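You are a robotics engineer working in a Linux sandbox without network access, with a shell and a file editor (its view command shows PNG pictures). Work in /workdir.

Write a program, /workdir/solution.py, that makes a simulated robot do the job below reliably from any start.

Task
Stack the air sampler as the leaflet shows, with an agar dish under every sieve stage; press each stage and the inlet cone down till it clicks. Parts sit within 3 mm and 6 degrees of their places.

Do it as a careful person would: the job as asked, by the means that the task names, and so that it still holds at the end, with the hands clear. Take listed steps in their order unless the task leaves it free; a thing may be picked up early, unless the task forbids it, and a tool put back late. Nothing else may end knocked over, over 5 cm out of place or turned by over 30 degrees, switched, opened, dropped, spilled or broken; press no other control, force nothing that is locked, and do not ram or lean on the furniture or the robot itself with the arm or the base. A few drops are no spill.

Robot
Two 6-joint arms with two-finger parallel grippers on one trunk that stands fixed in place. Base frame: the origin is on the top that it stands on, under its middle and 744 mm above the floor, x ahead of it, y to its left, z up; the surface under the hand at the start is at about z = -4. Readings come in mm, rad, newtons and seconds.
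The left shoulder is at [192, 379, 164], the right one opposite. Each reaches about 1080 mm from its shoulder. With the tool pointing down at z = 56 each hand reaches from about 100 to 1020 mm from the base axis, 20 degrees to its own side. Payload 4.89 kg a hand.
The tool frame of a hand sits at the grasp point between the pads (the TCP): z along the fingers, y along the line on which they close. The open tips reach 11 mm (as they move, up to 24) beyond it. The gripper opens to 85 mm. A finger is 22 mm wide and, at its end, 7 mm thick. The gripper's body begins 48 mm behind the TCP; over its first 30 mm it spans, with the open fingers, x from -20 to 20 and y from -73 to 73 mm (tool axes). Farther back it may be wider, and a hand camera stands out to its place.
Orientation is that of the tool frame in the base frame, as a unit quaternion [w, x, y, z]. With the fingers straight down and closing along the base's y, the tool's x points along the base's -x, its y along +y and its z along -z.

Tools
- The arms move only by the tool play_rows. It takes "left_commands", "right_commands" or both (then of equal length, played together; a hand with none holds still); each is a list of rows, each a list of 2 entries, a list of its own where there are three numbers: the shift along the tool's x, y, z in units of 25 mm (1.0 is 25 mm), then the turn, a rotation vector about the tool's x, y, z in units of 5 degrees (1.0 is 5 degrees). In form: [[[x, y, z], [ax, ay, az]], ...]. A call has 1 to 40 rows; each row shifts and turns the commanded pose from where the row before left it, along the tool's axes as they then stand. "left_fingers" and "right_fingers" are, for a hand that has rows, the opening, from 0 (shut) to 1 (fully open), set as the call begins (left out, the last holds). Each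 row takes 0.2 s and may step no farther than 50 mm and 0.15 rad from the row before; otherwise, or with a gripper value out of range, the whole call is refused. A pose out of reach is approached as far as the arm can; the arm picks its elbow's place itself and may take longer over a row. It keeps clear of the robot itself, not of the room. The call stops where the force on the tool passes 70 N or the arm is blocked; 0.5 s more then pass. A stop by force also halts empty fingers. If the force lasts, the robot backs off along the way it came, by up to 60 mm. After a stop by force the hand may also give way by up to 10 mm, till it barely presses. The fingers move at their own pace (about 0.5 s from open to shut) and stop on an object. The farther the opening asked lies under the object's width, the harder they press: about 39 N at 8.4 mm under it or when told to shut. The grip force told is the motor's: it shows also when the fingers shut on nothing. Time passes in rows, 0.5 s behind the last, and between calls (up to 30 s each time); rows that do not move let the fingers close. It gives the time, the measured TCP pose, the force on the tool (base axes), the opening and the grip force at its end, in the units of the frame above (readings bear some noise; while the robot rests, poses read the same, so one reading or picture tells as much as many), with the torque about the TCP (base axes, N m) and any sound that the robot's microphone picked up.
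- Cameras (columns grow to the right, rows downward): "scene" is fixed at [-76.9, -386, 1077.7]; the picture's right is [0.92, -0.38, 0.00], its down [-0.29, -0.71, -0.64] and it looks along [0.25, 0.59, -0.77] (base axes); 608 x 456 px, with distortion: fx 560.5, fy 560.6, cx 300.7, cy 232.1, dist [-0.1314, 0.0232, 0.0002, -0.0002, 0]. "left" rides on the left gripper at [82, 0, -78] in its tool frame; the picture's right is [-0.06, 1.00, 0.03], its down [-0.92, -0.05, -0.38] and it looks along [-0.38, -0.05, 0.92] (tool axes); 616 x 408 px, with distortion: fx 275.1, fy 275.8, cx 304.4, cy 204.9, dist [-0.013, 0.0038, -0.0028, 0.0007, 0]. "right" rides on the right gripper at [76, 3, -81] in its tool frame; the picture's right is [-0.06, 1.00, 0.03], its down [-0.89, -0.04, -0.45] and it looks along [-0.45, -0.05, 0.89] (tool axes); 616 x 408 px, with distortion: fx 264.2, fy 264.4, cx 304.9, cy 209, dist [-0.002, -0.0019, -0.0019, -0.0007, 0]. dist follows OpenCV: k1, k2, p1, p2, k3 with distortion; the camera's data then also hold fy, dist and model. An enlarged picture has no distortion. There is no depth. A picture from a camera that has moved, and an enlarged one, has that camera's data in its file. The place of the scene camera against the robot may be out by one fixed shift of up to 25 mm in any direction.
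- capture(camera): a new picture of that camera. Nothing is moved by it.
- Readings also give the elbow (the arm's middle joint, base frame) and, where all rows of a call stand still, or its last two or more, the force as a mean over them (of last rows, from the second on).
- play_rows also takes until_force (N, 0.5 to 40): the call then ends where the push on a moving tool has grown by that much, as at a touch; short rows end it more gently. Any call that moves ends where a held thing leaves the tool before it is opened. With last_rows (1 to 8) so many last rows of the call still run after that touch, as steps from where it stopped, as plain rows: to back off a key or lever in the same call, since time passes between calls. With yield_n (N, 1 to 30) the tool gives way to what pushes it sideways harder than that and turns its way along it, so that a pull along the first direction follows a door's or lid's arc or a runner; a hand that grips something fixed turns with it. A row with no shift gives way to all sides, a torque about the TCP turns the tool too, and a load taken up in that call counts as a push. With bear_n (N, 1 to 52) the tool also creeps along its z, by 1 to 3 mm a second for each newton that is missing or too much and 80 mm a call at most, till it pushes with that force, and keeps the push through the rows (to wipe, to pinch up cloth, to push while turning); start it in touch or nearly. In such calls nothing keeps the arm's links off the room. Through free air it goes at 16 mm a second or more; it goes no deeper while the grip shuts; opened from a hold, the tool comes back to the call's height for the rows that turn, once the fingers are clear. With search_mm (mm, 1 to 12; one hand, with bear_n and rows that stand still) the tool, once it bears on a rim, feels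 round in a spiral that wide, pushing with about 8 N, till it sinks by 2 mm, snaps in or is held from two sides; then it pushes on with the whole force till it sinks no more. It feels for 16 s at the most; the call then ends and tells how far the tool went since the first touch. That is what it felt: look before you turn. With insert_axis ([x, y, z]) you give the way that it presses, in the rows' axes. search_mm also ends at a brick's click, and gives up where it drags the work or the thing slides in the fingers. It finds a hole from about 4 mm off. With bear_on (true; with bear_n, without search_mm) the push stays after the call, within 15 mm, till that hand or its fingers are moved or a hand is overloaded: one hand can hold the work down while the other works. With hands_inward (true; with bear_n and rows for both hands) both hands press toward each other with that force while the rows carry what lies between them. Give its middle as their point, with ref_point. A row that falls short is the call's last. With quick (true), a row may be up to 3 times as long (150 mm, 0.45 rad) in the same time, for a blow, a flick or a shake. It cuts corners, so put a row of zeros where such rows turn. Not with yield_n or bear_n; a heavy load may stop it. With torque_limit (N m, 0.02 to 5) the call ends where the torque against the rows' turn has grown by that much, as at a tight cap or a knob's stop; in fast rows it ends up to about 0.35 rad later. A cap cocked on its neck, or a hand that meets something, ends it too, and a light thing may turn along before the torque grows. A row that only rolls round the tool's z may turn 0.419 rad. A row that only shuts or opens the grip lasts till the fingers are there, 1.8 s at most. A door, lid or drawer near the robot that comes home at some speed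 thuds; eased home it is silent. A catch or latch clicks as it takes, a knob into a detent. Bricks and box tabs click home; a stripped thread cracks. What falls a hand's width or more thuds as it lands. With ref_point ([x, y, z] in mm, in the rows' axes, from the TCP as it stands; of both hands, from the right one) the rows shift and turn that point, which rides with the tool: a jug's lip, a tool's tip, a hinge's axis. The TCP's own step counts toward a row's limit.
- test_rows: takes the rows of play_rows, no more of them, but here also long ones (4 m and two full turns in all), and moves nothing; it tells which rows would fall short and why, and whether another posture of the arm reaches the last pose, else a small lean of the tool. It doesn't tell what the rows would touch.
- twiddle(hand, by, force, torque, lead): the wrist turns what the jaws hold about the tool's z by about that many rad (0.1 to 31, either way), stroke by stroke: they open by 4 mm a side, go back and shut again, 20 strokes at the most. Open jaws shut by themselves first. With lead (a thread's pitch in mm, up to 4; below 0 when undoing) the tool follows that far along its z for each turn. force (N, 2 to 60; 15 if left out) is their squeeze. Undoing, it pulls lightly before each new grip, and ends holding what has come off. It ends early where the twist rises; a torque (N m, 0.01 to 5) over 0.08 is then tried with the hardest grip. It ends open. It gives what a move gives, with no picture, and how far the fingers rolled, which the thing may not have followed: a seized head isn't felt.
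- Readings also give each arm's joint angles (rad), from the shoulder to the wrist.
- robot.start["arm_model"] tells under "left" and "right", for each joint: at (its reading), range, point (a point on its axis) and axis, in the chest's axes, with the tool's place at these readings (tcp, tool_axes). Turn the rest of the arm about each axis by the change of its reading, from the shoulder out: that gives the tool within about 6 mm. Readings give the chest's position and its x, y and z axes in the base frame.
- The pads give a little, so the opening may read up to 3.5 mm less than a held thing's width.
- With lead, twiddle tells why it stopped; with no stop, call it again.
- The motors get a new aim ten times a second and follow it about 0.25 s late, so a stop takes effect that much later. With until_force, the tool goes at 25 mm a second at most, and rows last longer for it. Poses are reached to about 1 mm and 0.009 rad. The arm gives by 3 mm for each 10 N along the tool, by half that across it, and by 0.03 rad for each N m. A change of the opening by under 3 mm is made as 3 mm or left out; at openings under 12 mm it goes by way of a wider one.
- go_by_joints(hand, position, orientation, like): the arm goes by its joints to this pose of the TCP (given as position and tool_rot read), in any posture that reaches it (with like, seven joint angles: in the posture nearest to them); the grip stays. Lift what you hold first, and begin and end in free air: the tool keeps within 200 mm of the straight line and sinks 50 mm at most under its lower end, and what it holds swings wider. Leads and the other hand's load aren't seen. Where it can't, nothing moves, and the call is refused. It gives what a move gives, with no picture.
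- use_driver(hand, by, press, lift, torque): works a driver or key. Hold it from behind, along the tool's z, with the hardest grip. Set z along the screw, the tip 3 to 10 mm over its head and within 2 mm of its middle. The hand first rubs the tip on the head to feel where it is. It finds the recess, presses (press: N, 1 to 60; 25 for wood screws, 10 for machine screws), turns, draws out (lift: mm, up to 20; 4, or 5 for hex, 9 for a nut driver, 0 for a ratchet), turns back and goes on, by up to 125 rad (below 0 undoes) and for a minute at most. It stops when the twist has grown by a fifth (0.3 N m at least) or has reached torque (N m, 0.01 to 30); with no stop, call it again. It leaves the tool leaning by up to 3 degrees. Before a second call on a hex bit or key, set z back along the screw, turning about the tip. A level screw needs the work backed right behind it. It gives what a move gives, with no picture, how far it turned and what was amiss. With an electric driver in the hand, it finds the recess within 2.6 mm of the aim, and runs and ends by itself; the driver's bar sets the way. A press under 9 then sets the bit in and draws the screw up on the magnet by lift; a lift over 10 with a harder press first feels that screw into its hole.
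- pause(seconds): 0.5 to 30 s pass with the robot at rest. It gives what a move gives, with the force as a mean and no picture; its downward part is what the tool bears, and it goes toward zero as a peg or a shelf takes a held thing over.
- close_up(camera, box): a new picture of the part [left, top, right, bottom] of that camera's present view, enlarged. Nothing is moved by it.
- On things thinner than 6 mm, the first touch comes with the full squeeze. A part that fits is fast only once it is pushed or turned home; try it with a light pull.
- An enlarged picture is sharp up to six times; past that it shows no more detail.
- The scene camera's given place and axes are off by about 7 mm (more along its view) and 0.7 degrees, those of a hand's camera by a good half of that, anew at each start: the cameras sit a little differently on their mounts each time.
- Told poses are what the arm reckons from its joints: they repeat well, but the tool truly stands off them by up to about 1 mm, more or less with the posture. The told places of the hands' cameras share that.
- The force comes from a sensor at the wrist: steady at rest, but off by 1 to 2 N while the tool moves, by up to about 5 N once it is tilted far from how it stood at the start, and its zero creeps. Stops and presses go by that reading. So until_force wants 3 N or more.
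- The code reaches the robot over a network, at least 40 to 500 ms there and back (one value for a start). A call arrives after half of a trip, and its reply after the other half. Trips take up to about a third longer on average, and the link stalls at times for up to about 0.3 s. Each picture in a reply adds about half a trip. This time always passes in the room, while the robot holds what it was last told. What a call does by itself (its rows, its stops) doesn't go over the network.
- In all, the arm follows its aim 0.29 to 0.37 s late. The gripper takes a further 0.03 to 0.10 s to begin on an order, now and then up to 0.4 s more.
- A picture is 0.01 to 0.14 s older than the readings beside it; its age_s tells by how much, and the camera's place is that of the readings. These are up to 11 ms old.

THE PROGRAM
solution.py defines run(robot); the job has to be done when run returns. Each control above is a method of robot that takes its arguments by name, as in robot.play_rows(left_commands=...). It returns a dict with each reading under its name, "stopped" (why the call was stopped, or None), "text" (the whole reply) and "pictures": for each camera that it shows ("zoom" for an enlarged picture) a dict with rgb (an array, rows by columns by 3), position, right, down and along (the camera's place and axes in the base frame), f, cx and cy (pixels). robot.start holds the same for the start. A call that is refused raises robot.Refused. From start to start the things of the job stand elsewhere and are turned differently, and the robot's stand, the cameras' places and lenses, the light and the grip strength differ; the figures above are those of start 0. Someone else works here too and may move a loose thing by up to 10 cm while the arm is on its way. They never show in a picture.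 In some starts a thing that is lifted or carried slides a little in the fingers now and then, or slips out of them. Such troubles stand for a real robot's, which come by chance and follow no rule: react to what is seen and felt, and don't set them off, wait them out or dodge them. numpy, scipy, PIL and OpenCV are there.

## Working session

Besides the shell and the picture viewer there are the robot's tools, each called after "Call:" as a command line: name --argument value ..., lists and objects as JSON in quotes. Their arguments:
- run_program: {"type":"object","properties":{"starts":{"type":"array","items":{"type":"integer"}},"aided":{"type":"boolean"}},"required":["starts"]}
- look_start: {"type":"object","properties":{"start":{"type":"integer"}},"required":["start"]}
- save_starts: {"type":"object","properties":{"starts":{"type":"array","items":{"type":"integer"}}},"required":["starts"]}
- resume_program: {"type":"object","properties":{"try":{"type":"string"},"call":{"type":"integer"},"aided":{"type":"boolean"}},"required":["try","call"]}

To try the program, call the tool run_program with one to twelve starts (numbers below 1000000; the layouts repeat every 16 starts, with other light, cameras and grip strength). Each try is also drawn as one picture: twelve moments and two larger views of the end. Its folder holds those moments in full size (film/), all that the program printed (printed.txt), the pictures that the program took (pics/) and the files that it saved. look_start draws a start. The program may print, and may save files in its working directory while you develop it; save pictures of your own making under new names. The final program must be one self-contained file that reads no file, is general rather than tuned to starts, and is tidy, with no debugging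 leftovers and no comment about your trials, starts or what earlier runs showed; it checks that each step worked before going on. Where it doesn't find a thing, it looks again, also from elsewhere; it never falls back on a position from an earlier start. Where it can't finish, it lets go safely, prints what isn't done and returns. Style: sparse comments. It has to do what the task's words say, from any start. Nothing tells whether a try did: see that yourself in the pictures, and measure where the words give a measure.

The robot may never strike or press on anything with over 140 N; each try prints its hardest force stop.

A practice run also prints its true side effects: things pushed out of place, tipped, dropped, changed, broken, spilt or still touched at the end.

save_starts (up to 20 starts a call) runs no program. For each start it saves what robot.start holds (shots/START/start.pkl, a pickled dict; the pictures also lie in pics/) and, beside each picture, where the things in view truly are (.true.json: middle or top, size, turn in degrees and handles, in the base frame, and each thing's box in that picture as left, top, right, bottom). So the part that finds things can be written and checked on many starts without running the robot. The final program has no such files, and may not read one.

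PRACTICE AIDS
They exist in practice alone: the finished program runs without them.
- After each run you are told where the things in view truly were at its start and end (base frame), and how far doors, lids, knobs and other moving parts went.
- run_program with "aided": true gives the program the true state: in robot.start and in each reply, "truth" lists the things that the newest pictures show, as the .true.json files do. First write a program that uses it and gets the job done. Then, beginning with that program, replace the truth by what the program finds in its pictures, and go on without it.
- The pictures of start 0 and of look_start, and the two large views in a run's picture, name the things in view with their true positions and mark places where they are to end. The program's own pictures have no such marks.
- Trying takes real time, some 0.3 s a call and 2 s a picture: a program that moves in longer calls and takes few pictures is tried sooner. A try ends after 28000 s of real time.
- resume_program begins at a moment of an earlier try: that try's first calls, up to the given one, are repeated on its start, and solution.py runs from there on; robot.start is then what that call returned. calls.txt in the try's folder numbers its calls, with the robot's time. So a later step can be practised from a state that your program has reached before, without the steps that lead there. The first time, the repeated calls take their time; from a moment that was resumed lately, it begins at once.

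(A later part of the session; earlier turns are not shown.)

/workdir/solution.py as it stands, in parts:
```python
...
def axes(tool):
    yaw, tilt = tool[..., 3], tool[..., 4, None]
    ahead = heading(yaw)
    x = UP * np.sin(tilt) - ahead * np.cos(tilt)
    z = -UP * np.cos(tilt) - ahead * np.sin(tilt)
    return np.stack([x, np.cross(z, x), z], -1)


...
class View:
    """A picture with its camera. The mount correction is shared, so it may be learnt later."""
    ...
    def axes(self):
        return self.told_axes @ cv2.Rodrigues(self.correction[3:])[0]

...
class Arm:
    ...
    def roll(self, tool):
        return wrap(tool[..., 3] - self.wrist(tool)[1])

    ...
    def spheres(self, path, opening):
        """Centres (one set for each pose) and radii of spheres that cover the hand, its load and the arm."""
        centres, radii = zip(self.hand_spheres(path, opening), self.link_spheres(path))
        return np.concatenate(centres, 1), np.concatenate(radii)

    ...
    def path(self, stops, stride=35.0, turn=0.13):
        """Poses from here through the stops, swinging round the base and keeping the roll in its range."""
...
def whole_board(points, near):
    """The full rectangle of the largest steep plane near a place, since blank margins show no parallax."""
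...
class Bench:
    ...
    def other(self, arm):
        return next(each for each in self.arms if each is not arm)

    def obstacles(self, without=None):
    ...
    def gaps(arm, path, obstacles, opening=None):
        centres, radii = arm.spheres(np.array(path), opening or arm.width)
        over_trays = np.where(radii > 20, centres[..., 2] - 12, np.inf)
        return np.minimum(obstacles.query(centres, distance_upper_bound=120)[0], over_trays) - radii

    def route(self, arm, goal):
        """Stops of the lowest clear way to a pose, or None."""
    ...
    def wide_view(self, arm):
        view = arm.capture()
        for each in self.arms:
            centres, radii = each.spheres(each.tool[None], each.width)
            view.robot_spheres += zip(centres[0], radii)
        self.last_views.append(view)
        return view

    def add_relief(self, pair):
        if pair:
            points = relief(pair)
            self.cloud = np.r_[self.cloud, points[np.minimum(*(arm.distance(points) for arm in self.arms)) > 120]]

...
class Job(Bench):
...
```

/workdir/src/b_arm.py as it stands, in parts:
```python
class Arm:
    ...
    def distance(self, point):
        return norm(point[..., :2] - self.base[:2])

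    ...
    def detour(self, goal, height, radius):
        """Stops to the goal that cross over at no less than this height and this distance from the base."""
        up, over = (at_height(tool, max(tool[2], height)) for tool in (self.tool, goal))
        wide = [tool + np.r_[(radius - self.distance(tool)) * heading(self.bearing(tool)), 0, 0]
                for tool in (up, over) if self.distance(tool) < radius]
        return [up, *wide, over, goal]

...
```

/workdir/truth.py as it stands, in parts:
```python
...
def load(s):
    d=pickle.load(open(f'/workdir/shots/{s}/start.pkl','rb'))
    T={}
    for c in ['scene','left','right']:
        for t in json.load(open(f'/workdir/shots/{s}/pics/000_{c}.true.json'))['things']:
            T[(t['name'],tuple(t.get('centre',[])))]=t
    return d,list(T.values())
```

```bash
cd /workdir && cat > t_l.py <<'E'
import glob,json,numpy as np,sys
fs=sorted(glob.glob(f'runs/{sys.argv[1]}/pics/*.json'),key=lambda f:int(f.split('/')[-1].split('_')[0]))
print(json.load(open(fs[-1])))
for f in fs:
    n=int(f.split('/')[-1].split('_')[0])
    if int(sys.argv[2])<=n<=int(sys.argv[3]):
        d=json.load(open(f)); print(f.split('/')[-1][:-5],np.round(d['position']).astype(int).tolist(),np.round(d['along'],2).tolist(),np.round(d['down'],1).tolist(),d.get('time',''))
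E
python3 t_l.py 034_start425 1090 3700 | cut -c1-330; sed -n 1,140p src/c_see.py
```

```text
{'position': [322.2, 356.6, 323.4], 'right': [0.1906, 0.9809, 0.037], 'down': [0.9235, -0.1919, 0.3321], 'along': [0.3329, -0.0291, -0.9425], 'f': 789.7, 'cx': 344.9, 'cy': 503.0, 'age_s': 0.033}
1131_zoom [269, 285, 323] [0.25, -0.22, -0.94] [0.8, -0.5, 0.3] 
1320_zoom [869, 436, 326] [0.07, 0.32, -0.94] [0.1, 0.9, 0.3] 
1458_zoom [272, 284, 327] [0.33, -0.02, -0.94] [0.9, -0.2, 0.3] 
1626_right [380, -33, 468] [0.15, 0.3, -0.94] [0.5, 0.8, 0.3] 
1629_right [333, 1, 470] [0.15, 0.3, -0.94] [0.5, 0.8, 0.3] 
1632_right [370, -42, 471] [0.27, 0.18, -0.95] [0.8, 0.4, 0.3] 
1635_right [345, 8, 469] [0.27, 0.18, -0.94] [0.8, 0.4, 0.3] 
1638_right [318, -104, 469] [-0.21, 0.26, -0.94] [-0.5, 0.8, 0.3] 
1641_right [270, -134, 470] [-0.21, 0.26, -0.94] [-0.5, 0.8, 0.3] 
1644_right [663, -449, 471] [0.33, 0.05, -0.94] [0.9, 0.0, 0.3] 
1647_right [664, -392, 470] [0.33, 0.06, -0.94] [0.9, 0.0, 0.3] 
1652_left [304, 94, 474] [0.29, 0.03, -0.96] [0.9, 0.3, 0.3] 
1655_left [288, 148, 475] [0.28, 0.02, -0.96] [0.9, 0.3, 0.3] 
1658_left [538, 140, 474] [0.1, -0.26, -0.96] [0.5, -0.8, 0.3] 
1661_left [585, 171, 475] [0.1, -0.26, -0.96] [0.5, -0.8, 0.3] 
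1989_zoom [441, -431, 324] [0.32, 0.05, -0.95] [0.9, 0.0, 0.3] 
1992_zoom [683, -292, 324] [0.31, 0.12, -0.94] [0.9, 0.2, 0.3] 
2105_right [379, -32, 470] [0.15, 0.29, -0.95] [0.5, 0.8, 0.3] 
2108_right [333, 0, 470] [0.15, 0.3, -0.94] [0.5, 0.8, 0.3] 
2111_right [369, -42, 470] [0.27, 0.18, -0.95] [0.8, 0.4, 0.3] 
2114_right [345, 9, 470] [0.27, 0.19, -0.94] [0.8, 0.4, 0.3] 
2118_right [319, -106, 468] [-0.21, 0.26, -0.94] [-0.5, 0.8, 0.3] 
2121_right [271, -133, 470] [-0.21, 0.26, -0.94] [-0.5, 0.8, 0.3] 
2124_right [662, -450, 472] [0.33, 0.05, -0.94] [0.9, 0.0, 0.3] 
2127_right [663, -392, 470] [0.33, 0.05, -0.94] [0.9, 0.0, 0.3] 
2132_left [305, 95, 475] [0.28, 0.03, -0.96] [0.9, 0.3, 0.3] 
2135_left [287, 150, 474] [0.28, 0.02, -0.96] [0.9, 0.3, 0.3] 
2463_zoom [442, -431, 323] [0.33, 0.04, -0.94] [0.9, 0.0, 0.3] 
2630_right [378, -33, 471] [0.15, 0.3, -0.94] [0.5, 0.8, 0.3] 
2633_right [335, 0, 471] [0.14, 0.3, -0.94] [0.5, 0.8, 0.3] 
2636_right [382, -19, 470] [-0.01, 0.33, -0.94] [0.1, 0.9, 0.3] 
2639_right [327, -11, 471] [-0.01, 0.33, -0.94] [0.1, 0.9, 0.3] 
2642_right [311, -148, 469] [0.28, 0.18, -0.94] [0.9, 0.4, 0.3] 
2645_right [289, -95, 470] [0.28, 0.17, -0.94] [0.8, 0.4, 0.3] 
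2648_right [686, -429, 469] [0.07, 0.32, -0.94] [0.3, 0.9, 0.3] 
2651_right [635, -406, 469] [0.07, 0.32, -0.94] [0.3, 0.9, 0.3] 
2656_left [272, 106, 477] [0.13, -0.25, -0.96] [0.6, -0.8, 0.3] 
2659_left [319, 140, 475] [0.12, -0.25, -0.96] [0.6, -0.8, 0.3] 
2689_zoom [858, 147, 328] [0.18, 0.27, -0.95] [0.4, 0.9, 0.3] 
2704_zoom [267, 285, 326] [0.24, -0.22, -0.94] [0.8, -0.5, 0.3] 
2925_zoom [272, 282, 318] [0.33, -0.03, -0.94] [0.9, -0.2, 0.3] 
3092_right [378, -33, 469] [0.15, 0.3, -0.94] [0.5, 0.8, 0.3] 
3096_right [334, 1, 470] [0.15, 0.3, -0.94] [0.5, 0.8, 0.3] 
3099_right [351, -47, 470] [0.33, -0.03, -0.94] [0.9, -0.2, 0.3] 
3102_right [364, 8, 470] [0.33, -0.04, -0.94] [0.9, -0.2, 0.3] 
3105_right [327, -124, 470] [-0.01, 0.33, -0.94] [0.1, 0.9, 0.3] 
3108_right [269, -113, 470] [0.01, 0.33, -0.94] [0.1, 0.9, 0.3] 
3111_right [649, -448, 469] [0.31, -0.11, -0.95] [0.8, -0.4, 0.3] 
3114_right [677, -397, 470] [0.31, -0.11, -0.94] [0.9, -0.4, 0.3] 
3119_left [273, 137, 474] [-0.18, -0.2, -0.96] [-0.5, -0.8, 0.3] 
3122_left [321, 110, 474] [-0.19, -0.21, -0.96] [-0.5, -0.8, 0.3] 
3125_zoom [488, 62, 325] [0.2, -0.25, -0.95] [0.7, -0.6, 0.3] 
3128_zoom [485, -132, 325] [0.16, -0.28, -0.95] [0.6, -0.8, 0.3] 
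3131_zoom [506, 204, 324] [0.26, -0.19, -0.95] [0.8, -0.4, 0.3] 
3134_zoom [267, 286, 325] [0.24, -0.22, -0.95] [0.8, -0.5, 0.3] 
3222_zoom [492, 64, 326] [0.18, 0.28, -0.94] [0.6, 0.7, 0.3] 
3225_zoom [491, -128, 324] [0.24, 0.22, -0.95] [0.8, 0.6, 0.3] 
3255_zoom [504, 205, 323] [-0.28, 0.16, -0.94] [-0.8, 0.6, 0.3] 
3312_zoom [271, 285, 324] [0.33, -0.02, -0.94] [0.9, -0.2, 0.3] 
3398_right [379, -33, 469] [0.15, 0.3, -0.94] [0.5, 0.8, 0.3] 
3401_right [333, 1, 470] [0.15, 0.29, -0.94] [0.5, 0.8, 0.3] 
3404_right [379, -32, 470] [0.15, 0.3, -0.94] [0.5, 0.8, 0.3] 
3407_right [334, 0, 469] [0.15, 0.3, -0.94] [0.5, 0.8, 0.3] 
3410_right [290, -150, 472] [0.33, -0.05, -0.94] [0.9, -0.2, 0.3] 
3413_right [308, -97, 470] [0.32, -0.05, -0.94] [0.9, -0.2, 0.3] 
3416_right [366, -460, 469] [0.27, 0.19, -0.94] [0.8, 0.5, 0.3] 
3419_right [340, -409, 470] [0.27, 0.18, -0.94] [0.8, 0.4, 0.3] 
3422_right [652, -446, 469] [0.3, -0.1, -0.95] [0.9, -0.4, 0.3] 
3425_right [676, -397, 470] [0.31, -0.11, -0.94] [0.8, -0.4, 0.3] 
3430_left [275, 138, 476] [-0.18, -0.21, -0.96] [-0.5, -0.8, 0.3] 
3433_left [321, 109, 474] [-0.19, -0.21, -0.96] [-0.5, -0.8, 0.3] 
3437_zoom [486, 92, 325] [0.22, -0.24, -0.95] [0.7, -0.6, 0.3] 
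3440_zoom [489, -120, 325] [0.16, -0.29, -0.95] [0.6, -0.7, 0.3] 
3443_zoom [500, 196, 323] [0.26, -0.2, -0.94] [0.8, -0.4, 0.3] 
3446_zoom [407, 339, 325] [0.3, -0.13, -0.94] [0.9, -0.2, 0.3] 
3449_zoom [453, 213, 325] [0.26, -0.2, -0.95] [0.8, -0.5, 0.3] 
3455_zoom [493, 95, 322] [0.17, 0.28, -0.94] [0.6, 0.8, 0.3] 
3458_zoom [493, -119, 324] [0.24, 0.23, -0.94] [0.7, 0.6, 0.3] 
3488_zoom [500, 199, 324] [-0.29, 0.17, -0.94] [-0.8, 0.6, 0.3] 
3545_zoom [411, 338, 324] [0.32, -0.06, -0.94] [0.9, -0.3, 0.3] 
3548_zoom [455, 216, 324] [0.13, 0.31, -0.94] [0.5, 0.8, 0.3] 
3555_right [380, -31, 472] [0.15, 0.29, -0.94] [0.5, 0.8, 0.3] 
3558_right [334, 2, 470] [0.15, 0.29, -0.95] [0.5, 0.8, 0.3] 
3561_right [378, -32, 470] [0.15, 0.3, -0.94] [0.5, 0.8, 0.3] 
3564_right [334, 0, 470] [0.15, 0.3, -0.94] [0.5, 0.8, 0.3] 
3567_right [291, -150, 470] [0.32, -0.04, -0.95] [0.9, -0.2, 0.3] 
3570_right [308, -97, 470] [0.33, -0.05, -0.94] [0.9, -0.2, 0.3] 
3574_right [365, -460, 469] [0.27, 0.19, -0.94] [0.8, 0.4, 0.3] 
3577_right [341, -410, 471] [0.26, 0.19, -0.95] [0.8, 0.4, 0.3] 
3580_right [649, -447, 470] [0.32, -0.1, -0.94] [0.8, -0.4, 0.3] 
3583_right [678, -398, 470] [0.31, -0.11, -0.94] [0.8, -0.4, 0.3] 
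3588_left [273, 138, 476] [-0.18, -0.21, -0.96] [-0.5, -0.8, 0.3] 
3591_left [321, 110, 474] [-0.19, -0.21, -0.96] [-0.5, -0.8, 0.3] 
3594_zoom [487, 92, 325] [0.22, -0.24, -0.95] [0.7, -0.6, 0.3] 
3597_zoom [488, -118, 325] [0.16, -0.29, -0.95] [0.6, -0.7, 0.3] 
3600_zoom [501, 196, 324] [0.26, -0.2, -0.95] [0.8, -0.4, 0.3] 
3603_zoom [453, 213, 325] [0.26, -0.2, -0.94] [0.8, -0.4, 0.3] 
3606_zoom [395, 354, 326] [0.3, -0.11, -0.95] [0.9, -0.2, 0.3] 
3612_zoom [489, 95, 321] [0.17, 0.28, -0.94] [0.6, 0.8, 0.3] 
3615_zoom [493, -117, 324] [0.24, 0.24, -0.94] [0.7, 0.6, 0.3] 
3645_zoom [500, 199, 322] [-0.28, 0.16, -0.95] [-0.8, 0.6, 0.3] 
3648_zoom [456, 217, 323] [0.13, 0.31, -0.94] [0.5, 0.8, 0.3] 


@dataclass(frozen=True)
class Kind:
    """Nominal shape of a round thing. Its plainest circle has the radius `edge` and the height `face`."""
    name: str
    radius: float
    height: float
    face: float
    edge: float
    rim: float


DISH = Kind("dish", 19.5, 12.5, 8.0, 18.0, 19.0)
STAGE = Kind("stage", 29.0, 24.5, 24.5, 25.1, 23.0)
CONE = Kind("cone", 29.0, 55.0, 55.0, 10.4, 11.4)
PUMP = Kind("pump", 100.0, 62.0, 57.5, 4.95, 23.0)
PITCH, RECESS, TRAY = 20.0, 4.5, 4.0
GRIP_HEIGHT, PLAY, PAD_GIVE, LIFT, FULL_LEAN = 5.0, 15.0, 0.5, 42.0, 1.1
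# Hues of the stages in the leaflet's order, from the finest sieve (6) up to the coarsest (1).
HUES = {"purple": 266, "blue": 220, "green": 140, "yellow": 42, "orange": 21, "red": 3}


@dataclass(eq=False)
class Thing:
    kind: Kind
    foot: np.ndarray
    score: float = 0.0
    sure: bool = True
    hue: float = 0.0
    name: str = ""
    upturned: bool = False


def hue_gap(a, b):
    return abs((np.subtract.outer(a, b) + 180) % 360 - 180)


def level_grid(centre, half, step, yaw=0.0):
    ticks = np.arange(-half, half + step / 2, step)
    return centre + ticks[None, :, None] * heading(yaw) + ticks[:, None, None] * heading(yaw + np.pi / 2)


def polar_grid(centre, radii, count):
    return centre + np.asarray(radii)[:, None, None] * heading(np.arange(count) * 2 * np.pi / count)


def edge_field(colours, faint):
    """Edges as complex numbers: their clearness (0 to 1), at twice the angle of their normal."""
    slope = cv2.Scharr(colours, -1, 1, 0) / 32 + 1j * cv2.Scharr(colours, -1, 0, 1) / 32
    return (slope ** 2).sum(-1) / ((abs(slope) ** 2).sum(-1) + faint ** 2)


def roundness(colours, inside, radii, faint):
    """For each pixel, how fully edges follow a circle round it, at the best of these radii in pixels."""
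    lines = inside * edge_field(colours, faint)
    ticks = np.arange(-int(max(radii)) - 2, int(max(radii)) + 3)
    offset = ticks + 1j * ticks[:, None]
    best = np.zeros(inside.shape)
    for radius in radii:
        ring = np.maximum(0, 1 - abs(abs(offset) - radius))
        ring = ring / ring.sum() * np.exp(2j * np.angle(offset))
        best = np.maximum(best, cv2.filter2D(lines.real, -1, ring.real) + cv2.filter2D(lines.imag, -1, ring.imag))
    return best


def appraise(view, kind, centre):
    """How well (0 to 1) the colours round a centre suit a kind, and the hue of a stage's band."""
    colours = view.sample(polar_grid(centre, np.arange(34), 24))[0] + 10
    light = np.log(colours.mean(-1))
    tint = np.log(colours) - light[..., None]
    hue = 0.0
    if kind is DISH:
        red = tint[..., 0] - tint[..., 1]
        merit = np.median(red[4:15].mean(0) - red[22:26].min(0)) / 0.22
    elif kind is STAGE:
        band = colours[23:31] / np.median(colours[:15], (0, 1))
        vivid = np.ptp(band, axis=-1)
        mix = unit((band * vivid[..., None] ** 3).sum((0, 1)))
        hue = cv2.cvtColor(mix.astype(np.float32)[None, None], cv2.COLOR_RGB2HSV)[0, 0, 0]
        upright = min(np.median(vivid.max(0)) / 0.08, 2 - norm(tint[:15]).mean() / 0.25)
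        coloured_all_over = np.percentile(norm(tint[8:23]), 70, 1).min() > 0.16
        merit = max(upright, 0.95 * coloured_all_over)
    else:
        edge = round(kind.edge)
        hole = np.percentile(light[edge + 1:edge + 9].max(0) - light[:edge - 2].mean(0), 10)
        merit = min(hole / 0.5, 2 - norm(tint[12:] - np.median(tint[12:], (0, 1))).mean() / 0.05)
    return np.clip(merit, 0, 1), hue


def upside_down(view, kind, centre, size):
    """From below, a dish is pale; a stage shows its band's colour in place of bare metal, and another edge."""
    ring = np.log(view.sample(polar_grid(centre, [0.78 * kind.edge], 48))[0][0] + 10)
    if kind is DISH:
        return np.percentile(ring[:, 0] - ring[:, 1], 90) < 0.45
    return kind is STAGE and abs(size - 1) > 0.06 and np.median(norm(ring - ring.mean(1, keepdims=True))) > 0.16


def spot(view, kind, level, step=1.5):
    """Things of a kind that seem to stand at this level."""
    grid = level_grid(np.r_[view.place[:2], level + kind.face], 1.15 * (view.place[2] - level - kind.face), step)
    flat, sizes = view.sample(grid), np.linspace(0.87, 1.08, 5) / step
    rounds = roundness(*flat, sizes * kind.edge, 4.0)
    if kind is PUMP:
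        rounds *= np.minimum(1, 2 * roundness(*flat, sizes * (kind.rim - 1.5), 4.0))
    things = []
    for peak in zip(*np.nonzero((rounds == ndimage.maximum_filter(rounds, 15)) & (rounds > 0.5))):
        window = tuple(slice(max(0, i - 2), i + 3) for i in peak)
        weights = np.maximum(0, rounds[window] - 0.8 * rounds[peak])
        centre = np.tensordot(weights, grid[window]) / weights.sum()
        merit, hue = appraise(view, kind, centre)
        from_above = unit(view.place - centre)[2] > np.cos(0.5)
        things.append(Thing(kind, centre - kind.face * UP, rounds[peak] * merit, from_above, hue, kind.name))
    return [thing for thing in things if thing.score > 0.5]


def spot_twice(pair, kind, level):
    """Things that both views of a pair show at about this level."""
    first, second = (spot(view, kind, level) for view in pair)
    return [replace(a, score=(a.score + b.score) / 2 - 0.01 * parallax)
            for a in first for b in second if (parallax := norm(a.foot - b.foot)) < 5]


def distinct(things):
    """The best sighting at each place, best first."""
    kept = []
    for thing in sorted(things, key=lambda thing: -0.2 * thing.sure - thing.score):
        if all(norm((thing.foot - other.foot)[:2]) > 28 for other in kept):
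            kept.append(thing)
    return kept


def relief(pair, step=1.5):
    """Points of all that stands up from the table, from the parallax between two views."""
    first, second = pair
    baseline = second.place - first.place
    grid = level_grid(first.place * [1, 1, 0], 620, step, np.arctan2(baseline[1], baseline[0]))
    (a, inside_a), (b, inside_b) = first.sample(grid), second.sample(grid)
    matcher = cv2.StereoSGBM_create(-8, 96, 7, 600, 2400, 1, 31, 15, 150, 1)
    shift = matcher.compute(a.astype(np.uint8), b.astype(np.uint8)) / 16
```

```bash
cd /workdir && cat > mont.py <<'E'
import sys,cv2,numpy as np,glob
run,cols=sys.argv[1],int(sys.argv[2]); ims=[]
for n in sys.argv[3:]:
    f=glob.glob(f'runs/{run}/pics/{int(n):03d}_*.png')[0]
    im=cv2.resize(cv2.imread(f),(616,408)); cv2.putText(im,n,(5,20),0,0.7,(0,255,255),2); ims.append(im)
while len(ims)%cols: ims.append(ims[0]*0)
cv2.imwrite('v/a.png',np.vstack([np.hstack(ims[i:i+cols]) for i in range(0,len(ims),cols)]))
E
python3 t_l.py 034_start425 0 90 | cut -c1-130; python3 t_l.py 034_start425 660 1090 | grep -v zoom| cut -c1-130; python3 mont.py 034_start425 3 19 22 3416 3419 2659 2689 2704 2925 3092
```

```text
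{'position': [322.2, 356.6, 323.4], 'right': [0.1906, 0.9809, 0.037], 'down': [0.9235, -0.1919, 0.3321], 'along': [0.3329, -0.0291
000_left [562, 80, 341] [0.42, -0.06, -0.91] [0.9, -0.0, 0.4] 
000_scene [47, 774, 356] [0.27, -0.91, -0.31] [-0.1, 0.3, -1.0] 
000_right [414, -529, 331] [0.48, 0.06, -0.87] [0.9, 0.0, 0.5] 
001_left [562, 80, 341] [0.42, -0.06, -0.91] [0.9, -0.0, 0.4] 
002_right [413, -529, 331] [0.48, 0.06, -0.87] [0.9, 0.0, 0.5] 
010_left [350, 392, 475] [0.28, -0.06, -0.96] [1.0, -0.0, 0.3] 
013_left [350, 448, 474] [0.28, -0.06, -0.96] [1.0, -0.0, 0.3] 
019_right [350, -447, 470] [0.33, 0.05, -0.94] [0.9, 0.0, 0.3] 
022_right [350, -392, 470] [0.32, 0.05, -0.94] [0.9, 0.0, 0.3] 
026_right [346, -70, 470] [0.33, -0.04, -0.94] [0.9, -0.2, 0.3] 
029_right [363, -18, 470] [0.33, -0.04, -0.94] [0.9, -0.2, 0.3] 
033_right [311, -248, 470] [0.08, 0.32, -0.94] [0.3, 0.9, 0.3] 
036_right [259, -227, 470] [0.08, 0.32, -0.94] [0.3, 0.9, 0.3] 
043_left [284, 98, 475] [0.23, -0.16, -0.96] [0.9, -0.4, 0.3] 
046_left [308, 148, 475] [0.23, -0.16, -0.96] [0.9, -0.4, 0.3] 
050_left [527, 160, 475] [-0.09, -0.26, -0.96] [-0.1, -1.0, 0.3] 
053_left [582, 154, 475] [-0.09, -0.27, -0.96] [-0.1, -1.0, 0.3] 
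059_right [319, -139, 470] [0.16, 0.29, -0.94] [0.6, 0.8, 0.3] 
062_right [274, -105, 470] [0.16, 0.29, -0.94] [0.5, 0.8, 0.3] 
066_right [634, -430, 468] [0.16, -0.28, -0.94] [0.4, -0.9, 0.3] 
070_right [686, -410, 470] [0.17, -0.28, -0.94] [0.4, -0.9, 0.3] 
074_right [340, -47, 470] [0.3, -0.13, -0.94] [0.8, -0.5, 0.3] 
077_right [369, 0, 470] [0.3, -0.13, -0.94] [0.8, -0.5, 0.3] 
080_right [575, -42, 469] [0.22, 0.24, -0.94] [0.7, 0.6, 0.3] 
084_right [539, 2, 471] [0.22, 0.25, -0.94] [0.7, 0.6, 0.3] 
090_zoom [400, -57, 318] [0.15, 0.29, -0.95] [0.5, 0.8, 0.3] 
{'position': [322.2, 356.6, 323.4], 'right': [0.1906, 0.9809, 0.037], 'down': [0.9235, -0.1919, 0.3321], 'along': [0.3329, -0.0291
683_right [304, -178, 470] [0.17, 0.29, -0.94] [0.6, 0.7, 0.3] 
686_right [263, -140, 470] [0.17, 0.27, -0.95] [0.6, 0.7, 0.3] 
723_right [308, -257, 470] [0.22, 0.24, -0.95] [0.7, 0.6, 0.3] 
726_right [271, -214, 469] [0.22, 0.25, -0.94] [0.7, 0.6, 0.3] 
729_right [380, -32, 471] [0.14, 0.3, -0.94] [0.5, 0.8, 0.3] 
732_right [334, 1, 470] [0.15, 0.29, -0.94] [0.5, 0.8, 0.3] 
735_right [291, -151, 469] [0.33, -0.03, -0.94] [0.9, -0.2, 0.3] 
738_right [309, -96, 470] [0.32, -0.05, -0.95] [0.9, -0.2, 0.3] 
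741_right [366, -459, 470] [0.27, 0.19, -0.94] [0.8, 0.4, 0.3] 
744_right [340, -410, 469] [0.27, 0.19, -0.94] [0.8, 0.4, 0.3] 
748_right [650, -447, 469] [0.31, -0.11, -0.95] [0.8, -0.4, 0.3] 
751_right [676, -397, 470] [0.32, -0.11, -0.94] [0.8, -0.4, 0.3] 
756_left [272, 137, 475] [-0.19, -0.21, -0.96] [-0.5, -0.8, 0.3] 
759_left [320, 108, 475] [-0.19, -0.21, -0.96] [-0.5, -0.8, 0.3] 
762_left [551, 131, 475] [0.22, -0.18, -0.96] [0.8, -0.5, 0.3] 
765_left [576, 179, 475] [0.22, -0.18, -0.96] [0.8, -0.5, 0.3] 
785_right [312, -169, 470] [0.18, 0.28, -0.94] [0.6, 0.7, 0.3] 
788_right [268, -134, 470] [0.17, 0.29, -0.94] [0.6, 0.7, 0.3] 
906_left [263, 136, 474] [0.14, -0.24, -0.96] [0.6, -0.7, 0.3] 
909_left [307, 173, 474] [0.13, -0.25, -0.96] [0.6, -0.7, 0.3] 
1011_right [377, -32, 470] [0.15, 0.29, -0.94] [0.5, 0.8, 0.3] 
1014_right [334, 2, 470] [0.15, 0.29, -0.94] [0.5, 0.8, 0.3] 
1017_right [370, -43, 470] [0.27, 0.2, -0.94] [0.8, 0.4, 0.3] 
1020_right [345, 8, 470] [0.27, 0.18, -0.95] [0.8, 0.4, 0.3] 
1023_right [319, -104, 469] [-0.21, 0.26, -0.94] [-0.5, 0.8, 0.3] 
1026_right [270, -133, 470] [-0.21, 0.25, -0.94] [-0.5, 0.8, 0.3] 
1030_right [664, -449, 471] [0.33, 0.06, -0.94] [0.9, 0.0, 0.3] 
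1033_right [663, -392, 470] [0.33, 0.05, -0.94] [0.9, 0.0, 0.3] 
1038_left [302, 94, 475] [0.28, 0.03, -0.96] [0.9, 0.3, 0.3] 
1041_left [289, 149, 475] [0.28, 0.03, -0.96] [0.9, 0.3, 0.3] 
1044_left [538, 140, 474] [0.1, -0.26, -0.96] [0.5, -0.8, 0.3] 
1047_left [585, 172, 475] [0.1, -0.27, -0.96] [0.5, -0.8, 0.3] 
```

View /workdir/v/a.png

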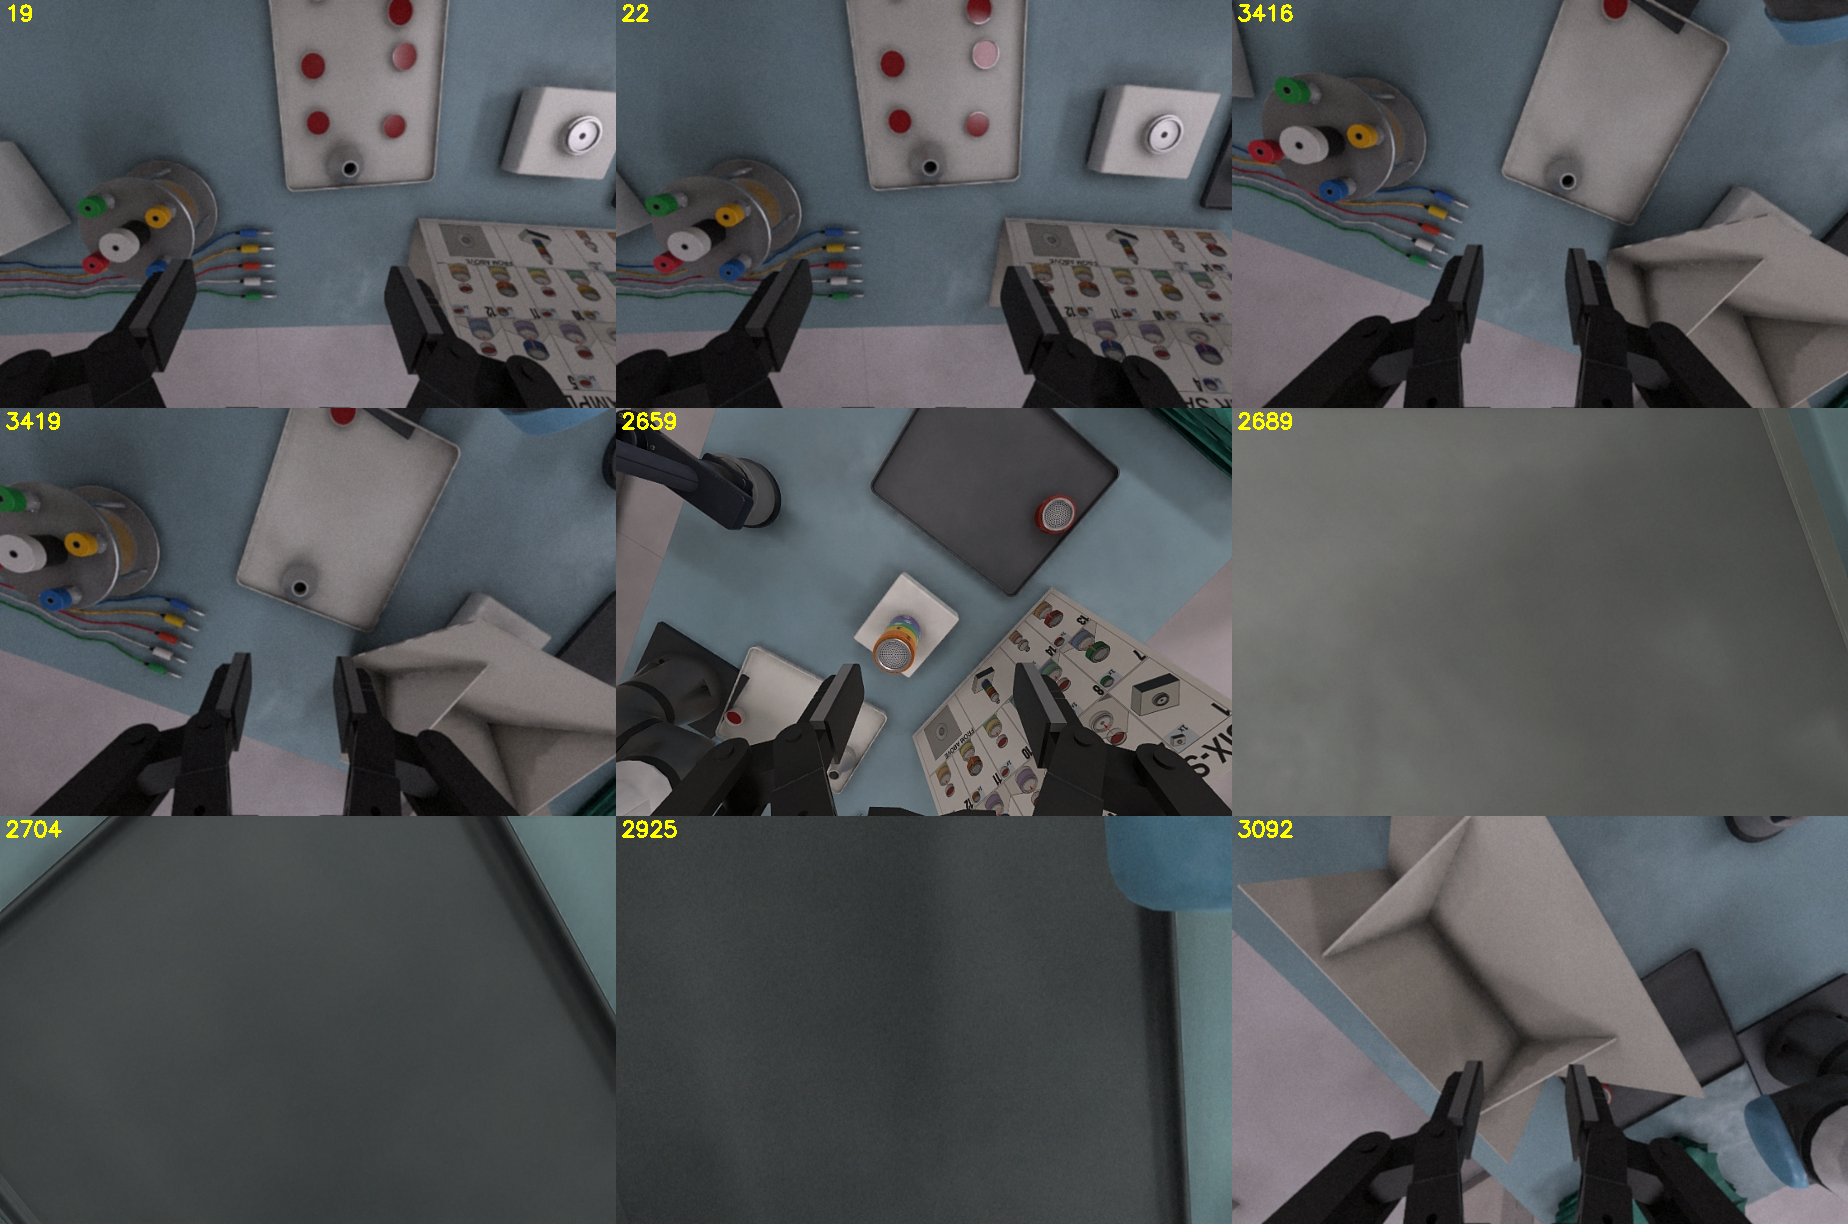

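```bash
cd /workdir && sed -n 140,269p src/c_see.py; sed -n 60,137p src/a_base.py
```

```text
    shift = matcher.compute(a.astype(np.uint8), b.astype(np.uint8)) / 16
    texture = ndimage.uniform_filter(abs(cv2.Scharr(a.mean(-1), -1, 1, 0)) / 32, 3)
    row, column = np.nonzero((shift > 3) & (texture > 3) & ndimage.binary_erosion(inside_a & inside_b, iterations=5))
    share = shift[row, column, None] / (shift[row, column, None] + norm(baseline) / step)
    points = grid[row, column] * (1 - share) + first.place * share
    points = points[~(first.hidden(points) | second.hidden(points))]
    cells, counts = np.unique(np.round(points, -1), axis=0, return_counts=True)
    cells = cells[counts >= 6]
    return cells[cKDTree(cells).query_ball_point(cells, 25, return_length=True) >= 4]


def whole_board(points, near):
    """The full rectangle of the largest steep plane near a place, since blank margins show no parallax."""
    points = points[norm(points - near) < 520]
    if len(points) < 100:
        return np.empty((0, 3))
    a, b, c = np.random.default_rng(0).choice(points, (3, 3000))
    normals = unit(np.cross(b - a, c - a))
    planes = (abs((points - p) @ n) < 12 for p, n in zip(a, normals) if norm(n[:2]) > 0.8)
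    board = points[max(planes, key=np.sum, default=points[:, 2] > np.inf)]
    if len(board) < 80:
        return np.empty((0, 3))
    labels = fcluster(linkage(board[:, :2]), 45, "distance")
    board = board[labels == np.bincount(labels).argmax()]
    normal = np.linalg.eigh(np.cov(board.T))[1][:, 0]
    level = unit(np.cross(UP, normal))
    basis = np.array([level, np.cross(normal, level)])
    flat = (board - board.mean(0)) @ basis.T
    (left, bottom), (right, top) = np.percentile(flat, (0.5, 99.5), 0) + [[-15, -15], [15, 25]]
    return board.mean(0) + np.mgrid[left:right:45j, bottom:top:28j].reshape(2, -1).T @ basis


def bare_table(view, grid, samples):
    """Where a level grid is plain, and of one piece and colour with most of the sample points."""
    colours, inside = view.sample(grid)
    tint = unit(colours + 10)
    plain = inside & ~view.hidden(grid)
    plain &= ndimage.gaussian_gradient_magnitude(np.log(colours[..., 0] + 10), 1) < 0.025
    if (plain & samples).any():
        plain &= norm(tint - np.median(tint[plain & samples], 0)) < 0.05
    return ndimage.binary_propagation(plain & samples, mask=plain)


def edge_share(views, grid, unseen):
    """For each point of a level grid, the share of the views that show an edge close to it."""
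    hits, count = 0.5 * unseen, 0.5
    for view in views:
        colours, inside = view.sample(grid)
        shown = inside & ~view.hidden(grid)
        steps = ndimage.morphological_gradient(np.log(cv2.blur(colours, (2, 2)) + 10), (3, 3, 1))
        hits, count = hits + shown * ndimage.maximum_filter(norm(steps) > 0.16, 5), count + shown
    return hits / count


def side_outline(view, kind, guess, scale, slack=35):
    """Match the band of a part that lies on its side: the score, its middle, and the heading of its foot."""
    grid = level_grid(guess, slack + 40, 1.0)
    lines = edge_field(cv2.GaussianBlur(view.sample(grid)[0], (0, 0), 1.0), 1.0)
    t = np.linspace(-0.85, 0.85, 14)
    band, across = 0.49 * min(kind.height, PITCH), 1.02j * kind.radius
    sag = 0.4 * kind.radius * np.sqrt(1 - t ** 2) * (kind is CONE)
    strokes = scale * np.array([band + sag + across * t, band - sag + across * t, -band - sag + across * t,
                                band * t + across, band * t - across])
    matches = []
    for yaw in np.arange(60) * np.pi / 30:
        points = strokes * np.exp(1j * yaw)
        normals = np.exp(-2j * np.angle(1j * np.gradient(points, axis=1)))
        fits = [(np.roll(lines, (-round(p.imag), -round(p.real)), (0, 1)) * normal).real
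                for p, normal in zip(points.flat, normals.flat)]
        fits = np.reshape(fits, points.shape + lines.shape).mean(1)
        fit = (fits.min(0) + fits.mean(0)) / 2 * (norm(grid - guess) < slack)
        matches.append((fit.max(), grid.reshape(-1, 3)[fit.argmax()], yaw))
    return max(matches, key=lambda match: match[0])


def straight_edges(view, centre, radius):
    """Points along straight edges, such as a tray's rim, that pass close by a round thing."""
    lines, strengths = [], []
    for yaw in np.arange(72) * np.pi / 72:
        grid = level_grid(centre, radius + 22, 1.0, yaw)
        colours, inside = view.sample(grid)
        clear = inside & (norm(grid - centre) > 1.15 * radius + 2)
        clear = clear[2:] & clear[:-2]
        steps = np.clip(np.log((colours[2:] + 10) / (colours[:-2] + 10)), -0.15, 0.15) * clear[..., None]
        strengths.append(norm(steps.sum(1)) / np.maximum(clear.sum(1), 30))
        lines.append(grid[1:-1, ::4])
    return np.array(lines)[np.array(strengths) > max(0.16, 0.9 * np.max(strengths))].reshape(-1, 3)


def centre_rings(view, guess, inner, outer, channels=np.eye(3)):
    """The point near the guess round which the edges between two radii are most concentric."""
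    def blur(shift, step):
        rings = view.sample(polar_grid(guess + [*shift, 0], np.arange(inner, outer, step / 2), 120))[0]
        change = norm((rings[2:] - rings[:-2]) @ channels)
        return -(change / (change + 6)).mean(1).var()

    shift = min(np.mgrid[-3:3:13j, -3:3:13j].reshape(2, -1).T, key=lambda shift: blur(shift, 0.8))
    options = {"initial_simplex": shift + 0.25 * np.eye(3, 2), "xatol": 0.01, "fatol": 1}
    return guess + [*minimize(blur, shift, (0.4,), "Nelder-Mead", options=options).x, 0]


def roundest(view, kind, guess, slack, step=0.5):
    """Rough centre of the kind's edge circle near the guess."""
    grid = level_grid(guess, 1.2 * kind.edge + slack, step)
    colours, inside = view.sample(grid)
    radii = np.arange(0.86, 1.12, 0.02) * kind.edge / step
    rounds = roundness(cv2.GaussianBlur(colours, (0, 0), 0.7), inside, radii, 3.0) * (norm(grid - guess) < slack)
    if rounds.max() < 0.5:
        raise Retry(f"the {kind.name} is not where it was")
    return grid[np.unravel_index(rounds.argmax(), rounds.shape)]


def trace(view, kind, guess, slack):
    """Exact centre and relative size of the edge circle of a thing that is seen from above."""
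    channels = [[1.0], [-1.0], [0.0]] if kind is DISH else np.eye(3)
    inner, outer = kind.edge * np.array((0.85, 1.35) if kind is CONE else (0.7, 1.15))
    centre = centre_rings(view, roundest(view, kind, guess, slack), inner, outer, channels)
    if appraise(view, kind, centre)[0] < 0.2:
        raise Retry(f"something else is where the {kind.name} was")
    sizes = np.arange(0.8, 1.15, 0.001)
    profile = view.sample(polar_grid(centre, sizes * kind.edge, 120))[0].mean(1)
    if kind is DISH:
        signal = profile[:, 1] - profile[:, 0]
    elif kind is STAGE:
        signal = norm(np.cross(profile, unit(profile[0])))
    else:
        signal = profile.sum(1)
    rise = ndimage.gaussian_filter1d(signal, 12, order=1)
    first = np.argmax(rise >= 0.5 * rise.max())
    return centre, sizes[first + rise[first:first + 40].argmax()]
def at_height(tool, z):
    return raised(tool, z - tool[2])


def leaning(tool, tilt):
    return pose(tool[:3], tool[3], tilt)


def axes(tool):
    yaw, tilt = tool[..., 3], tool[..., 4, None]
    ahead = heading(yaw)
    x = UP * np.sin(tilt) - ahead * np.cos(tilt)
    z = -UP * np.cos(tilt) - ahead * np.sin(tilt)
    return np.stack([x, np.cross(z, x), z], -1)


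def shifted(tool, by):
    """The pose moved along its own axes."""
    return tool + np.r_[axes(tool) @ by, 0, 0]


def fingertips(tool, opening):
    corners = [(x, side * (opening / 2 + 3), tip_reach(opening)) for x in (-9, 9) for side in (-1, 1)]
    return tool[:3] + corners @ axes(tool).T


class View:
    """A picture with its camera. The mount correction is shared, so it may be learnt later."""

    def __init__(self, picture, correction):
        self.rgb = np.ascontiguousarray(picture["rgb"], np.float32)
        self.size = np.array(self.rgb.shape[1::-1])
        self.told_place = np.array(picture["position"], float)
        self.told_axes = np.array([picture[k] for k in ("right", "down", "along")], float).T
        self.focal = np.array([picture["f"], picture.get("fy", picture["f"])], float)
        self.middle = np.array([picture["cx"], picture["cy"]], float)
        self.dist = np.array(picture.get("dist", np.zeros(5)), float)
        self.correction = correction
        self.robot_spheres = []

    @property
    def place(self):
        return self.told_place + self.told_axes @ self.correction[:3]

    @property
    def axes(self):
        return self.told_axes @ cv2.Rodrigues(self.correction[3:])[0]

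    def project(self, points):
        v = (points - self.place) @ self.axes
        depth = np.maximum(v[..., 2], 1e-3)
        x, y = v[..., 0] / depth, v[..., 1] / depth
        r2 = x * x + y * y
        k1, k2, p1, p2, k3 = self.dist
        gain = 1 + r2 * (k1 + r2 * (k2 + r2 * k3))
        bent = np.stack([x * gain + 2 * p1 * x * y + p2 * (r2 + 2 * x * x),
                         y * gain + 2 * p2 * x * y + p1 * (r2 + 2 * y * y)], -1)
        return np.where((r2 < 4)[..., None], bent * self.focal + self.middle, -1e4)

    def sample(self, points):
        """Colours at a grid of base-frame points, and which of them are in the picture."""
        pixels = self.project(points).astype(np.float32)
        inside = np.all((pixels >= 0) & (pixels <= self.size - 1), -1)
        return cv2.remap(self.rgb, pixels, None, cv2.INTER_LINEAR, borderMode=cv2.BORDER_REPLICATE), inside

    def shows(self, point):
        ring = polar_grid(point, [45], 8)
        return np.all(self.sample(ring)[1] & ~self.hidden(ring))

    def hidden(self, points):
        """Which points the robot itself covers."""
        rays = unit(points - self.place)
        covered = np.zeros(points.shape[:-1], bool)
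        for centre, radius in self.robot_spheres:
            way = centre - self.place
            if norm(way) > radius + 18:
                covered |= rays @ way > np.sqrt(way @ way - (radius + 8) ** 2)
        return covered
```

```bash
cd /workdir && cat > t_rec.py <<'E'
import pickle,json,glob,numpy as np,cv2
from solution import *
np.set_printoptions(precision=2,suppress=True,linewidth=200)
RUN='runs/034_start425/pics/'
def pic(n):
    f=glob.glob(RUN+f'{n:03d}_*.json')[0]; d=json.load(open(f)); d['rgb']=cv2.imread(f[:-4]+'png')[...,::-1]; return d,f.split('_')[-1][:-5]
class R:
    start=pickle.load(open('shots/9/start.pkl','rb'))
    def capture(s,camera): return {'pictures':{camera:pic(1 if camera=='left' else 2)[0]}}
j=Job(R())
def settool(a,t):
    a.readings[a.side+'_position']=t[:3]; a.readings[a.side+'_tool_rot']=np.roll(Rotation.from_matrix(axes(t)).as_quat(),1)
def at(a,n):
    v=View(pic(n)[0],a.correction); turn=v.told_axes@a.lens.told_axes.T
    a.readings[a.side+'_position']=v.told_place-turn@a.lens.told_place; a.readings[a.side+'_tool_rot']=np.roll(Rotation.from_matrix(turn).as_quat(),1)
    return v
for ns in [(10,13),(19,22),(26,29),(33,36),(43,46),(50,53),(59,62),(66,70),(74,77),(80,84)]:
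    pair=[]
    for n in ns:
        a=j.arms[pic(n)[1]=='right']; settool(j.other(a),j.other(a).rest(0.)); v=at(a,n); a.capture=lambda:v; pair.append(j.wide_view(a))
    j.add_relief(pair)
pump=np.array([354,-19,-4.])
B=whole_board(j.cloud,pump); print(B[[0,27,-28,-1]])
T=json.load(open(glob.glob('shots/9/pics/*scene.true.json')[0])); print([t for t in (T['things'] if isinstance(T,dict) else T) if 'leaflet' in t['name']])
rest=j.cloud[cKDTree(B).query(j.cloud)[0]>20]; solid=cKDTree(rest).query_ball_point(rest,40,return_length=True)>=30
j.scenery=np.r_[B,rest[solid]]
a=j.arms[0]; Arm.reaches=lambda *a:True
ts=[]
for n in (2659,2689,2704): at(a,n); ts.append(a.tool); print(n,a.tool)
for s,g in zip(ts,ts[1:]):
    settool(a,s); r=j.route(a,g); print('ROUTE',np.array(r)); P=a.path(r,10,.1); G=j.gaps(a,P,j.obstacles()); i,k=np.unravel_index(G.argmin(),G.shape); print(G.min(),P[i],k,a.spheres(P,85)[0][i,k])
pickle.dump((j.cloud,B),open('v/cl.pkl','wb'))
E
python3 t_rec.py; sed -n 2598,2650p runs/034_start425/calls.txt | awk '{printf "%s:%s:%s ",$1,$2,$4}'
```

```text
[[ 533.65 -242.89   25.7 ]
 [ 675.   -245.99  264.7 ]
 [ 543.49  206.02   25.7 ]
 [ 684.84  202.93  264.7 ]]
[{'name': 'sampler leaflet', 'centre': [611.0, -17.0, 122.0], 'size': [417.0, 191.0, 263.0], 'yaw': -91.0, 'tilt': 0, 'foot_top_z': [-9.0, 254.0], 'box': [141, 108, 278, 257]}]
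2659 [307.1  143.77 451.11  -0.9    0.16]
2689 [860.54 136.21 303.22   1.17   0.1 ]
2704 [256.56 283.98 301.13  -0.58   0.1 ]
ROUTE [[860.54 136.21 303.22   1.17   0.1 ]]
61.492780508578534 [734.39  96.89 334.59   0.74   0.11] 3 [698.28 126.92 329.31]
ROUTE [[256.56 283.98 301.13  -0.58   0.1 ]]
26.612934738276074 [714.32 142.72 302.74   0.78   0.1 ] 0 [685.6  179.69 296.16]
2598:1085.5:capture 2599:1085.6:test_rows 2600:1086.8:play_rows 2601:1086.8:capture 2602:1090.9:test_rows 2603:1091.0:test_rows 2604:1091.0:test_rows 2605:1091.1:test_rows 2606:1091.2:test_rows 2607:1091.2:test_rows 2608:1091.3:test_rows 2609:1091.3:test_rows 2610:1091.4:test_rows 2611:1091.5:test_rows 2612:1091.5:test_rows 2613:1091.6:test_rows 2614:1091.6:test_rows 2615:1091.7:test_rows 2616:1091.7:test_rows 2617:1091.8:test_rows 2618:1091.8:test_rows 2619:1091.9:test_rows 2620:1092.0:test_rows 2621:1092.0:test_rows 2622:1092.1:test_rows 2623:1092.2:test_rows 2624:1092.2:test_rows 2625:1092.3:test_rows 2626:1092.3:test_rows 2627:1092.3:test_rows 2628:1092.4:test_rows 2629:1098.1:play_rows 2630:1098.1:close_up 2631:1098.7:test_rows 2632:1098.8:test_rows 2633:1098.8:test_rows 2634:1098.9:test_rows 2635:1099.0:test_rows 2636:1099.0:test_rows 2637:1099.1:test_rows 2638:1099.1:test_rows 2639:1099.2:test_rows 2640:1099.2:test_rows 2641:1099.3:test_rows 2642:1099.3:test_rows 2643:1099.4:test_rows 2644:1105.3:play_rows 2645:1105.3:close_up 2646:1105.7:test_rows 2647:1105.8:test_rows 2648:1105.8:test_rows 2649:1105.9:test_rows 2650:1106.0:test_rows 
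```

```bash
cd /workdir && sed -i "s/^j=Job(R())/for s,n in(('left',1),('right',2)): R.start[s+'_position']=np.array(R.start[s+'_position'])+np.array(pic(n)[0]['position'])-R.start['pictures'][s]['position']\nj=Job(R())/" t_rec.py && cat >> t_rec.py <<'E'
g=ts[2]
for z in np.arange(250,440,50):
  for rad in (0,340):
    r=a.detour(g,z,rad);P=a.path(r,10,.1); G=j.gaps(a,P,j.obstacles()); i,k=np.unravel_index(G.argmin(),G.shape); print(z,rad,a.distance(r[0]).round(),G.min().round(1),P[i],k,a.spheres(P,85)[0][i,k])
r=[g];P=a.path(r,10,.1); G=j.gaps(a,P,j.obstacles()); i,k=np.unravel_index(G.argmin(),G.shape); print(G.min(),P[i],k)
E
python3 t_rec.py
```

```text
[[ 534.5  -234.7    25.32]
 [ 674.9  -237.46  265.06]
 [ 543.01  197.31   25.32]
 [ 683.41  194.54  265.06]]
[{'name': 'sampler leaflet', 'centre': [611.0, -17.0, 122.0], 'size': [417.0, 191.0, 263.0], 'yaw': -91.0, 'tilt': 0, 'foot_top_z': [-9.0, 254.0], 'box': [141, 108, 278, 257]}]
2659 [359.96  90.87 383.57  -0.9    0.16]
2689 [882.97 211.16 239.71   1.17   0.1 ]
2704 [326.52 248.44 237.91  -0.58   0.1 ]
ROUTE [[359.96  90.87 383.57  -0.9    0.16]
 [882.97 211.16 259.71   1.17   0.1 ]
 [882.97 211.16 239.71   1.17   0.1 ]]
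23.583495020621868 [721.98 120.2  297.25   0.55   0.12] 3 [692.11 156.45 292.  ]
ROUTE [[882.97 211.16 307.91   1.17   0.1 ]
 [326.52 248.44 307.91  -0.58   0.1 ]
 [326.52 248.44 237.91  -0.58   0.1 ]]
31.650395801288106 [651.33 185.27 307.91   0.47   0.1 ] 10 [677.22 146.27 301.33]
250 0 849.0 -1.8 [651.33 185.27 250.     0.47   0.1 ] 11 [678.13 146.73 253.37]
250 340 849.0 -2.0 [661.79 181.89 250.     0.48   0.1 ] 14 [678.22 138.04 254.59]
300 0 849.0 23.8 [651.33 185.27 300.     0.47   0.1 ] 10 [677.22 146.27 293.42]
300 340 849.0 24.0 [661.79 181.89 300.     0.48   0.1 ] 10 [687.92 143.05 293.42]
350 0 849.0 73.5 [651.33 185.27 350.     0.47   0.1 ] 10 [677.22 146.27 343.42]
350 340 849.0 73.6 [661.79 181.89 350.     0.48   0.1 ] 10 [687.92 143.05 343.42]
400 0 849.0 90.1 [882.97 211.16 249.14   1.17   0.1 ] 51 [ 50.41 265.3  164.1 ]
400 340 849.0 90.1 [882.97 211.16 249.14   1.17   0.1 ] 51 [ 50.41 265.3  164.1 ]
-8.650347590300214 [651.33 185.27 238.99   0.47   0.1 ] 16
```

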